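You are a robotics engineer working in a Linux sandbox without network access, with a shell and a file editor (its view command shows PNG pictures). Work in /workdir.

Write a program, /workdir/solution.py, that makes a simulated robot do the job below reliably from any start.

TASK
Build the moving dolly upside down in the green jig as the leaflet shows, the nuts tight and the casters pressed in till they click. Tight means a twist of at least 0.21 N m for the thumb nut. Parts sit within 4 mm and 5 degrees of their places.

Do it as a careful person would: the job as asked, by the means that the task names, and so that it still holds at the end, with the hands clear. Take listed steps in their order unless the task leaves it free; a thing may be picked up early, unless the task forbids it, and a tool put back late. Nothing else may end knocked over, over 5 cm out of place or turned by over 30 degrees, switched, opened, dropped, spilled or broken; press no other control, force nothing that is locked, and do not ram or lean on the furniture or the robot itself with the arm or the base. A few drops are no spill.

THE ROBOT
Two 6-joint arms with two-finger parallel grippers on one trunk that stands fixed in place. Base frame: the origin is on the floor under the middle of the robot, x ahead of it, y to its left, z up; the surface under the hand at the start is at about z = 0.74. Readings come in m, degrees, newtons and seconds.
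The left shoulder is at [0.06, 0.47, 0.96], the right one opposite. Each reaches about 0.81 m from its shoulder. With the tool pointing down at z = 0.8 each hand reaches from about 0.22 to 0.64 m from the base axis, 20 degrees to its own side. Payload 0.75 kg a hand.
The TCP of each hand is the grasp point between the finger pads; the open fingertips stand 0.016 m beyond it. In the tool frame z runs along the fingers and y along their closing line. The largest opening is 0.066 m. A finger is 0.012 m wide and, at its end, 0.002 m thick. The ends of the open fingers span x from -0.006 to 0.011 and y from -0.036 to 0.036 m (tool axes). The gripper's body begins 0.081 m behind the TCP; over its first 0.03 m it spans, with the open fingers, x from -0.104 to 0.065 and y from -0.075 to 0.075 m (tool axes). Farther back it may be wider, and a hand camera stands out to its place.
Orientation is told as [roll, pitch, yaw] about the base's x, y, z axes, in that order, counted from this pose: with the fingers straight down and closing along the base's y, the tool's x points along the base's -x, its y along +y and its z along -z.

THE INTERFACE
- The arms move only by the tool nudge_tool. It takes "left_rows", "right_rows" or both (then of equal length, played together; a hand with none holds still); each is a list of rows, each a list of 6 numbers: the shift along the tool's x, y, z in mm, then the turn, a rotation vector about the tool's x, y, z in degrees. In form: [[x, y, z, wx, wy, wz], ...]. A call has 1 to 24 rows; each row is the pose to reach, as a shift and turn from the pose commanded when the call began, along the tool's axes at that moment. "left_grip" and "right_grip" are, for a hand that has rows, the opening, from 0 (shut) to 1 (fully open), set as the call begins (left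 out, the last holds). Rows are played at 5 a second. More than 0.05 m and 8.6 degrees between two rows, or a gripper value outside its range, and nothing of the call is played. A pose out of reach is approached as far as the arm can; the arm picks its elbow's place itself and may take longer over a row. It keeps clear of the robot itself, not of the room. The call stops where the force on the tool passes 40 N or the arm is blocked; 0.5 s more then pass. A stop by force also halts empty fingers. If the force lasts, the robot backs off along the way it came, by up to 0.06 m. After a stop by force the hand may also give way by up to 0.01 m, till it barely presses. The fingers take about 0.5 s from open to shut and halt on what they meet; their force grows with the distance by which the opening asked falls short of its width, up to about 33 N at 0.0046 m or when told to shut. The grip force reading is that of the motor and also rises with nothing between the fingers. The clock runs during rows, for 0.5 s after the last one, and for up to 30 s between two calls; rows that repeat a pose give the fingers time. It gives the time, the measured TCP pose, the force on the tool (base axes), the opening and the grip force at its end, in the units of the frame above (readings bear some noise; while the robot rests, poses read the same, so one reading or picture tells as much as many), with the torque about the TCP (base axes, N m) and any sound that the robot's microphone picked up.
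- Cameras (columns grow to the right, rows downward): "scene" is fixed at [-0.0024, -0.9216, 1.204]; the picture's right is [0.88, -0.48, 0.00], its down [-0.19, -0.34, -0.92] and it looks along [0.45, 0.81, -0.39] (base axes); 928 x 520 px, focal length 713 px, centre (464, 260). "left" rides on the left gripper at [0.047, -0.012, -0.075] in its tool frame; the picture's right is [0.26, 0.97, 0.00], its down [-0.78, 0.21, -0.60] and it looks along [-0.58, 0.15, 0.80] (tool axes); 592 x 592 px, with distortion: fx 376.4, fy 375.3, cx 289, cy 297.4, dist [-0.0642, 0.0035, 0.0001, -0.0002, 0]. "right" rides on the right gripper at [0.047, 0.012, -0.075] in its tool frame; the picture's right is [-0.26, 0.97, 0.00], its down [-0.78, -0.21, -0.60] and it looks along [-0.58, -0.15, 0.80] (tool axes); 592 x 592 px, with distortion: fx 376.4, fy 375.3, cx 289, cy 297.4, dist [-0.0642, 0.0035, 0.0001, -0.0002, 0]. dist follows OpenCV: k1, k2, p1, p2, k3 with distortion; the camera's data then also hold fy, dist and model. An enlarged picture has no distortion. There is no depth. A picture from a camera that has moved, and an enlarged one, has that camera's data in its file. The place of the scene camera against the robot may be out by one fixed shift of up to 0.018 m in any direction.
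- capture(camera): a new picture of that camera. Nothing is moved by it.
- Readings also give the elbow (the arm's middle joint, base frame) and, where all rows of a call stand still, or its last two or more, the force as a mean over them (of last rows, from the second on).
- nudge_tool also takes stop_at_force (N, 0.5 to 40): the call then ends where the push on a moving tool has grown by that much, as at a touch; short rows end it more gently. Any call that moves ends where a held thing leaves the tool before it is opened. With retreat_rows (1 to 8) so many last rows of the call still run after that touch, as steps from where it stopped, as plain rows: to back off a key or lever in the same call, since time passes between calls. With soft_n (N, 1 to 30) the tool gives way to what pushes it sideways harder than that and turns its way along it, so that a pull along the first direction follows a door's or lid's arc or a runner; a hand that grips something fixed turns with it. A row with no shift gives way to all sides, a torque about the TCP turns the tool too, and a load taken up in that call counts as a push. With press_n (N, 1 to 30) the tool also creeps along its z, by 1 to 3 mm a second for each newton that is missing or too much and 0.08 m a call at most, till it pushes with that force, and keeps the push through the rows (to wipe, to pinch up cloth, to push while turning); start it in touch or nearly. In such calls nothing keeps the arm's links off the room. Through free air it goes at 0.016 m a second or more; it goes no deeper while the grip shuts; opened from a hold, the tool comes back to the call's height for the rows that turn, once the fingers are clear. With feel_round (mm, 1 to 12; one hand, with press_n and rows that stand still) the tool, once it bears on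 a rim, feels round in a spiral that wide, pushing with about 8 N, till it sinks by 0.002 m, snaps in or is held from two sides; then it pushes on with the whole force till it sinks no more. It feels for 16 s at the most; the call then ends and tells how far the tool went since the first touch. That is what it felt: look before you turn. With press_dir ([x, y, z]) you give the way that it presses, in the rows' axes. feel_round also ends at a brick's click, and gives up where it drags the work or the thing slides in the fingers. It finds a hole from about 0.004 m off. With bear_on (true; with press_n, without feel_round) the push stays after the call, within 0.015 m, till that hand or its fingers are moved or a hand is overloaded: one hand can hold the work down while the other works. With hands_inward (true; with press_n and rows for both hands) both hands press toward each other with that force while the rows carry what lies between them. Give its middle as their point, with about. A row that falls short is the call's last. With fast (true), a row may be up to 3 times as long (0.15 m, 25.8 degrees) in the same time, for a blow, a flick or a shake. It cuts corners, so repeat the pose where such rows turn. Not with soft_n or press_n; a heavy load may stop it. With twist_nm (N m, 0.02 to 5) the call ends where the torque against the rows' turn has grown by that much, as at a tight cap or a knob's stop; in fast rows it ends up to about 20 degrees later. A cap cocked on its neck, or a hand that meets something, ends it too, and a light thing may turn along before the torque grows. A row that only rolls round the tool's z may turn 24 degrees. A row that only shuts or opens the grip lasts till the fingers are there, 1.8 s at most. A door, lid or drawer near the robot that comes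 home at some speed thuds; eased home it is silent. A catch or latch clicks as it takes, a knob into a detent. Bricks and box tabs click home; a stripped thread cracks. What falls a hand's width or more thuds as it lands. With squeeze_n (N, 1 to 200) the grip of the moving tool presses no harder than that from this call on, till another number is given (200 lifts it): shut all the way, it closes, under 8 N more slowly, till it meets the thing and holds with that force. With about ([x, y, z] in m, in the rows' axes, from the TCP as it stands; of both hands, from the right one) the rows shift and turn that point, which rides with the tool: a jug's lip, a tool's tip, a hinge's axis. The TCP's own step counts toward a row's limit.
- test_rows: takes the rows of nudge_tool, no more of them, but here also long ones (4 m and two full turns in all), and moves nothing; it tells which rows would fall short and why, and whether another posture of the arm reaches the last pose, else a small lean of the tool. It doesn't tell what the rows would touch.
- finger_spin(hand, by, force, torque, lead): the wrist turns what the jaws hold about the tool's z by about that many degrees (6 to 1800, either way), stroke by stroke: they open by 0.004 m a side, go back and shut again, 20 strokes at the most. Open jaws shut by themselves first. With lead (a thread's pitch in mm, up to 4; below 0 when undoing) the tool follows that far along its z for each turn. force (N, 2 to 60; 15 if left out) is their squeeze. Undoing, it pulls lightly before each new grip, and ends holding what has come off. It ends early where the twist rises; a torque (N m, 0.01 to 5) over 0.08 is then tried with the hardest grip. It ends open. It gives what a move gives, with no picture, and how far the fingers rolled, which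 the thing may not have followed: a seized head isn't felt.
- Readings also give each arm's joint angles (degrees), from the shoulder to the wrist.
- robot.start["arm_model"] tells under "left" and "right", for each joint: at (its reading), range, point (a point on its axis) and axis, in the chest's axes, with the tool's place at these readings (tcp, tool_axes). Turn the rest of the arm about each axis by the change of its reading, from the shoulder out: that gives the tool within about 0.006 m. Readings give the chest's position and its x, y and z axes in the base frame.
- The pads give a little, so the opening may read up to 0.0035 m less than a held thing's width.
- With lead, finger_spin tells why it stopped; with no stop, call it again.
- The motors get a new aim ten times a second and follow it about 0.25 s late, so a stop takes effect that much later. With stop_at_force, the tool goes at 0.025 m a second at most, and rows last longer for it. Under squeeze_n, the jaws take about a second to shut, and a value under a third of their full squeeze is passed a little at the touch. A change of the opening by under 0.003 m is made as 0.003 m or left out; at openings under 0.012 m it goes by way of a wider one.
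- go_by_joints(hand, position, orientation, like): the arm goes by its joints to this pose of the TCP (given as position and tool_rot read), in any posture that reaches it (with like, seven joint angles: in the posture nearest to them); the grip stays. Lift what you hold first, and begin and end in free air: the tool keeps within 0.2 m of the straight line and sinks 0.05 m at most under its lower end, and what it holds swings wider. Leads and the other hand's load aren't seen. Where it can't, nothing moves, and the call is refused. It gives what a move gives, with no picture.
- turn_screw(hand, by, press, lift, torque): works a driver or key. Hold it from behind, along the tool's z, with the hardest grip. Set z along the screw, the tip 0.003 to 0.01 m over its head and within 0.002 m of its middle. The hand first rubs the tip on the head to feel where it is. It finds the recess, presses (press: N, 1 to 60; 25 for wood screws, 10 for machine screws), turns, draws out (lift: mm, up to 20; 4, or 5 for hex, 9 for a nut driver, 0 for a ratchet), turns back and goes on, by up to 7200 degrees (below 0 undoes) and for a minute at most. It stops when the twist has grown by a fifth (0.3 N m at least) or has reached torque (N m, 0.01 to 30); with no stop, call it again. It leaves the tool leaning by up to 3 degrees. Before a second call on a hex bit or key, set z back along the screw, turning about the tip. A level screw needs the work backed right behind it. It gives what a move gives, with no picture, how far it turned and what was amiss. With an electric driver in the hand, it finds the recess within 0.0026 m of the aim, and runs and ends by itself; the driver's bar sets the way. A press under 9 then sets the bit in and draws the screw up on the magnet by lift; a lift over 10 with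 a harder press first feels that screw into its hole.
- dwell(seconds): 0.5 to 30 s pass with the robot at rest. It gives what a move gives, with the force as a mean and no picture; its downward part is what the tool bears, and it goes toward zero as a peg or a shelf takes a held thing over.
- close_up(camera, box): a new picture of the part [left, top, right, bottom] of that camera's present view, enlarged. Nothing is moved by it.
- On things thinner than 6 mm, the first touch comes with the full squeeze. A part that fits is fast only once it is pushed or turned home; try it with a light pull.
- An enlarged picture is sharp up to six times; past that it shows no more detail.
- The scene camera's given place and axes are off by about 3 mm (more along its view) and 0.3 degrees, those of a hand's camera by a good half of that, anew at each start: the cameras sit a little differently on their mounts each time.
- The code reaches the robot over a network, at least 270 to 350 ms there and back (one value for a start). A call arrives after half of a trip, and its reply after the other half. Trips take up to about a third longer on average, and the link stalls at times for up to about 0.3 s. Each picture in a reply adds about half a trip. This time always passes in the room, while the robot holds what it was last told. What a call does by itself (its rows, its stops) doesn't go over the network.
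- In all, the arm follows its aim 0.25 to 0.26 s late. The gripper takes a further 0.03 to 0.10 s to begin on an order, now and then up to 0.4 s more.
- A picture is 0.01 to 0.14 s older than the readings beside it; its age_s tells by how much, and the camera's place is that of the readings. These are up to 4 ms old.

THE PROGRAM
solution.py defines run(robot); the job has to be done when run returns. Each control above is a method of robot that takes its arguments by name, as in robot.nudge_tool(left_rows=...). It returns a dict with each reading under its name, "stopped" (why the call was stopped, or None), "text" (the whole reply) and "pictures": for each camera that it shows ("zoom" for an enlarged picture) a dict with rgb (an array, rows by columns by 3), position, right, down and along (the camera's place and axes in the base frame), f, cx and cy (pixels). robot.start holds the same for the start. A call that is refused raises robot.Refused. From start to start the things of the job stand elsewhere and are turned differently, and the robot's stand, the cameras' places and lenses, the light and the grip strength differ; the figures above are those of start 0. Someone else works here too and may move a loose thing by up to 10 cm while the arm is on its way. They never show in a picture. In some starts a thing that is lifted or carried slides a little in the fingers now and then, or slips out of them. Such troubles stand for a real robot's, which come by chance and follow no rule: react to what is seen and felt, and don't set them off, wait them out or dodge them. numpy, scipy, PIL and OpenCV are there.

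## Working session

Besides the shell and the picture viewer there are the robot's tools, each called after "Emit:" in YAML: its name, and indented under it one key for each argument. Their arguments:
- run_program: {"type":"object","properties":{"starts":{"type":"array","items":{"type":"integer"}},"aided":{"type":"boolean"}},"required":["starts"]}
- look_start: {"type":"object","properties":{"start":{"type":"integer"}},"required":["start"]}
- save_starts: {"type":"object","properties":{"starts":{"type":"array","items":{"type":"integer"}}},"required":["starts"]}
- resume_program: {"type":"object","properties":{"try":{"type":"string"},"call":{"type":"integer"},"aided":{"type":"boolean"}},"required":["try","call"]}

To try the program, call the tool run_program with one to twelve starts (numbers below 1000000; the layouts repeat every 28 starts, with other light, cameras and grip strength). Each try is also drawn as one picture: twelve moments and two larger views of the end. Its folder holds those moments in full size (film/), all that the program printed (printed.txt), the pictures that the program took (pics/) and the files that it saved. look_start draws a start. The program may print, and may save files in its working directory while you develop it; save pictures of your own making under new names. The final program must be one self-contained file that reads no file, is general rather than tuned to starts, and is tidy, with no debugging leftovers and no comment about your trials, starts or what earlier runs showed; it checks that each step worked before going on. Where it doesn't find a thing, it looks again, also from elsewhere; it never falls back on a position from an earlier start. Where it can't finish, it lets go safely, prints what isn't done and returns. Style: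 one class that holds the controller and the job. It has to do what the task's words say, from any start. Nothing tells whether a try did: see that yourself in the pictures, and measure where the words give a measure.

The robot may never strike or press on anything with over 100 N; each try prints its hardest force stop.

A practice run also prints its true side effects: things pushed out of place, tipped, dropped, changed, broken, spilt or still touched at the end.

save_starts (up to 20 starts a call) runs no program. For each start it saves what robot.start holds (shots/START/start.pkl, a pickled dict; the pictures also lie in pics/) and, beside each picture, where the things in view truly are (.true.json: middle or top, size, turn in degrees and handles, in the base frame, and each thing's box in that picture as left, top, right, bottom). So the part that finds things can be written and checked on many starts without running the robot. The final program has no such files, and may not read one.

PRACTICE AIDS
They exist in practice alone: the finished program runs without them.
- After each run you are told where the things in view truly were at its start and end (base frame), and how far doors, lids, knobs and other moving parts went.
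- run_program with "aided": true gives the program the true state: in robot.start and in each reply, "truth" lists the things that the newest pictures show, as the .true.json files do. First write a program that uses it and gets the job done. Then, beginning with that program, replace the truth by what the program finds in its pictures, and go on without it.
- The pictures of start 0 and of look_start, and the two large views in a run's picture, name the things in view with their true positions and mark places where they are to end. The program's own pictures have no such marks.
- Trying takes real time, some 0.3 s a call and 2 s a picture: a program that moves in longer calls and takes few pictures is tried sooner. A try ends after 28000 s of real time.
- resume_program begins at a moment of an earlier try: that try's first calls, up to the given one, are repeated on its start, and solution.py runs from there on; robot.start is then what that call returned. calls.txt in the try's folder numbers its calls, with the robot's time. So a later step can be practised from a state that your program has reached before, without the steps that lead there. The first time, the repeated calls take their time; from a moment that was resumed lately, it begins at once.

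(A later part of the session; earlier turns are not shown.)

View /workdir/m.png

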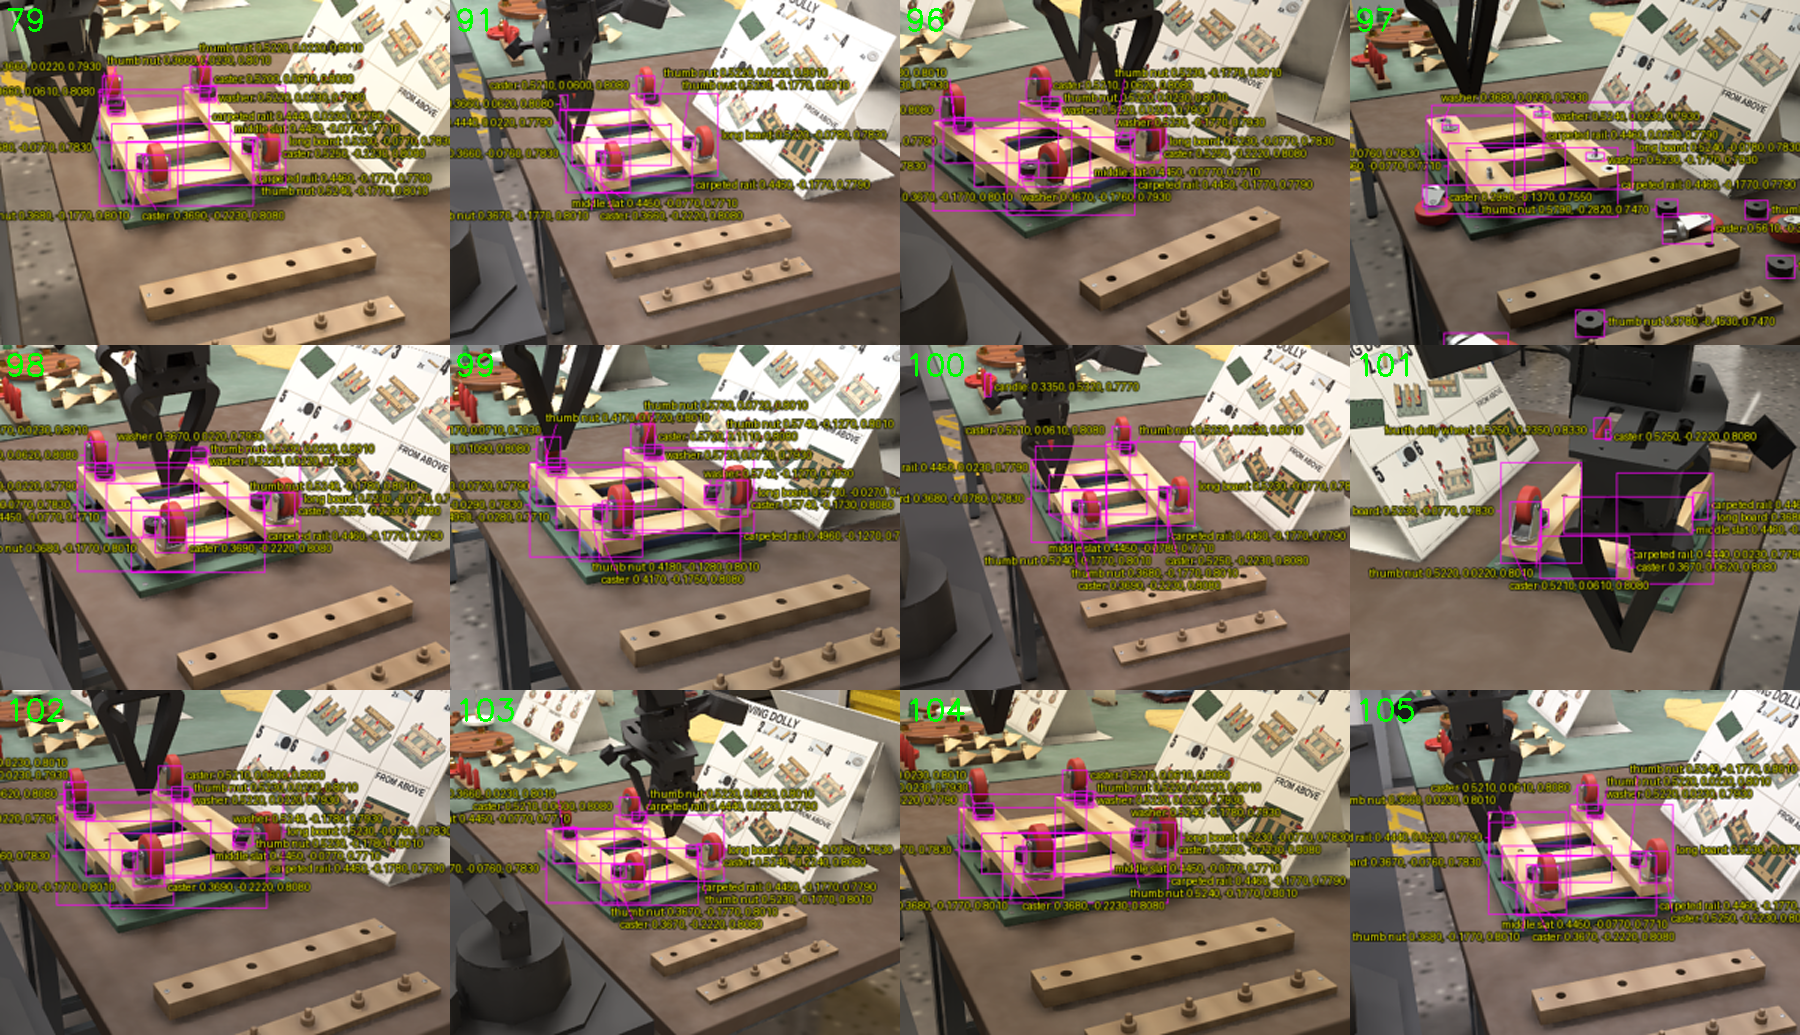

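```bash
cd /workdir; python3 - <<'E'
import cv2,numpy as np,glob,os
rows=[]
for s in (101,103,97):
    f=sorted(glob.glob(f'runs/050_start{s}/pics/*.png'),key=lambda f:int(os.path.basename(f).split('_')[0]))[-4:]
    ims=[cv2.resize(cv2.imread(x),(420,420)) for x in f]
    for im in ims: cv2.putText(im,str(s),(5,30),0,1,(0,255,0),2)
    rows.append(np.hstack(ims))
cv2.imwrite('m.png',np.vstack(rows))
E
grep -nE "open\(|pickle|import |truth|self\.note" solution.py; grep -c "left the tool" runs/050_start*/printed.txt
```

```text
6:from contextlib import suppress
7:from types import SimpleNamespace
9:import cv2
10:import numpy as np
11:from scipy.spatial import ConvexHull
12:from scipy.spatial.transform import Rotation
runs/050_start100/printed.txt:0
runs/050_start101/printed.txt:0
runs/050_start102/printed.txt:2
runs/050_start103/printed.txt:2
runs/050_start104/printed.txt:0
runs/050_start105/printed.txt:0
runs/050_start79/printed.txt:0
runs/050_start91/printed.txt:1
runs/050_start96/printed.txt:0
runs/050_start97/printed.txt:3
runs/050_start98/printed.txt:0
runs/050_start99/printed.txt:0
```

View /workdir/m.png

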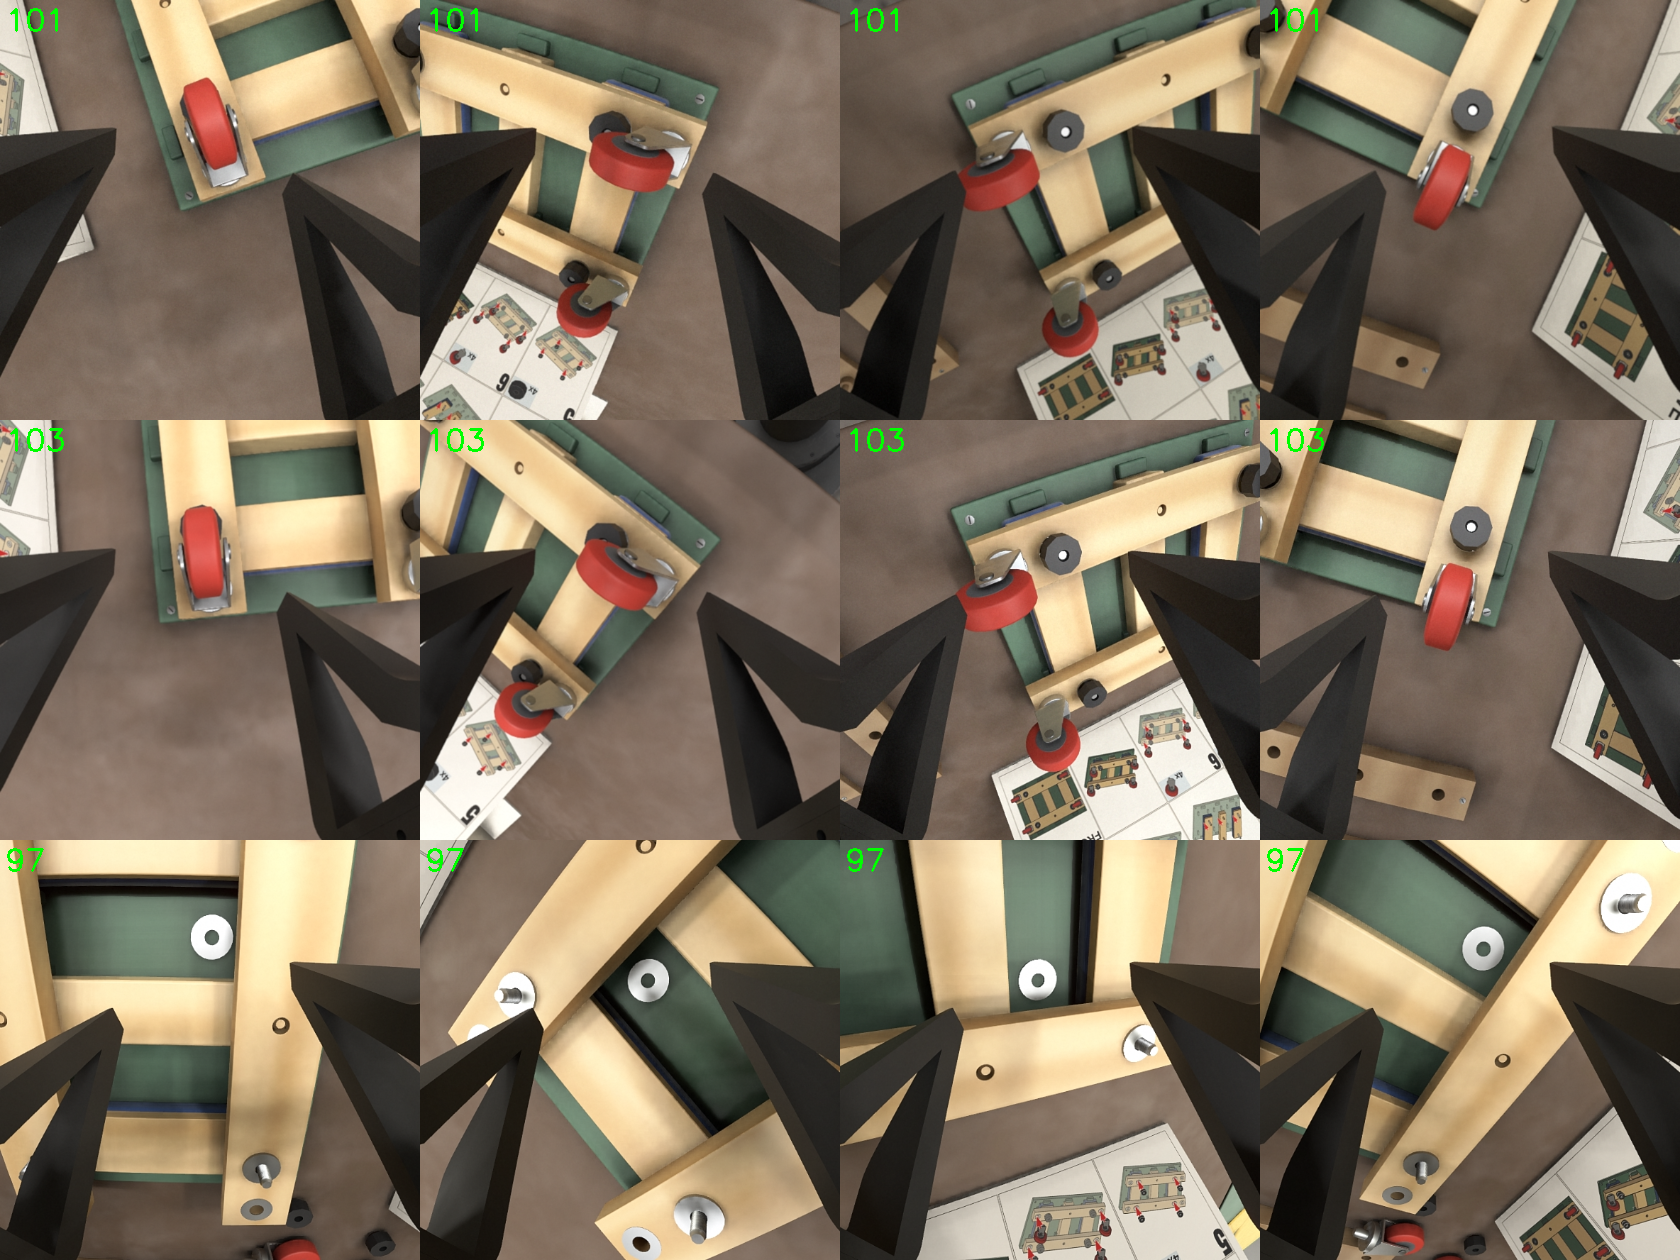

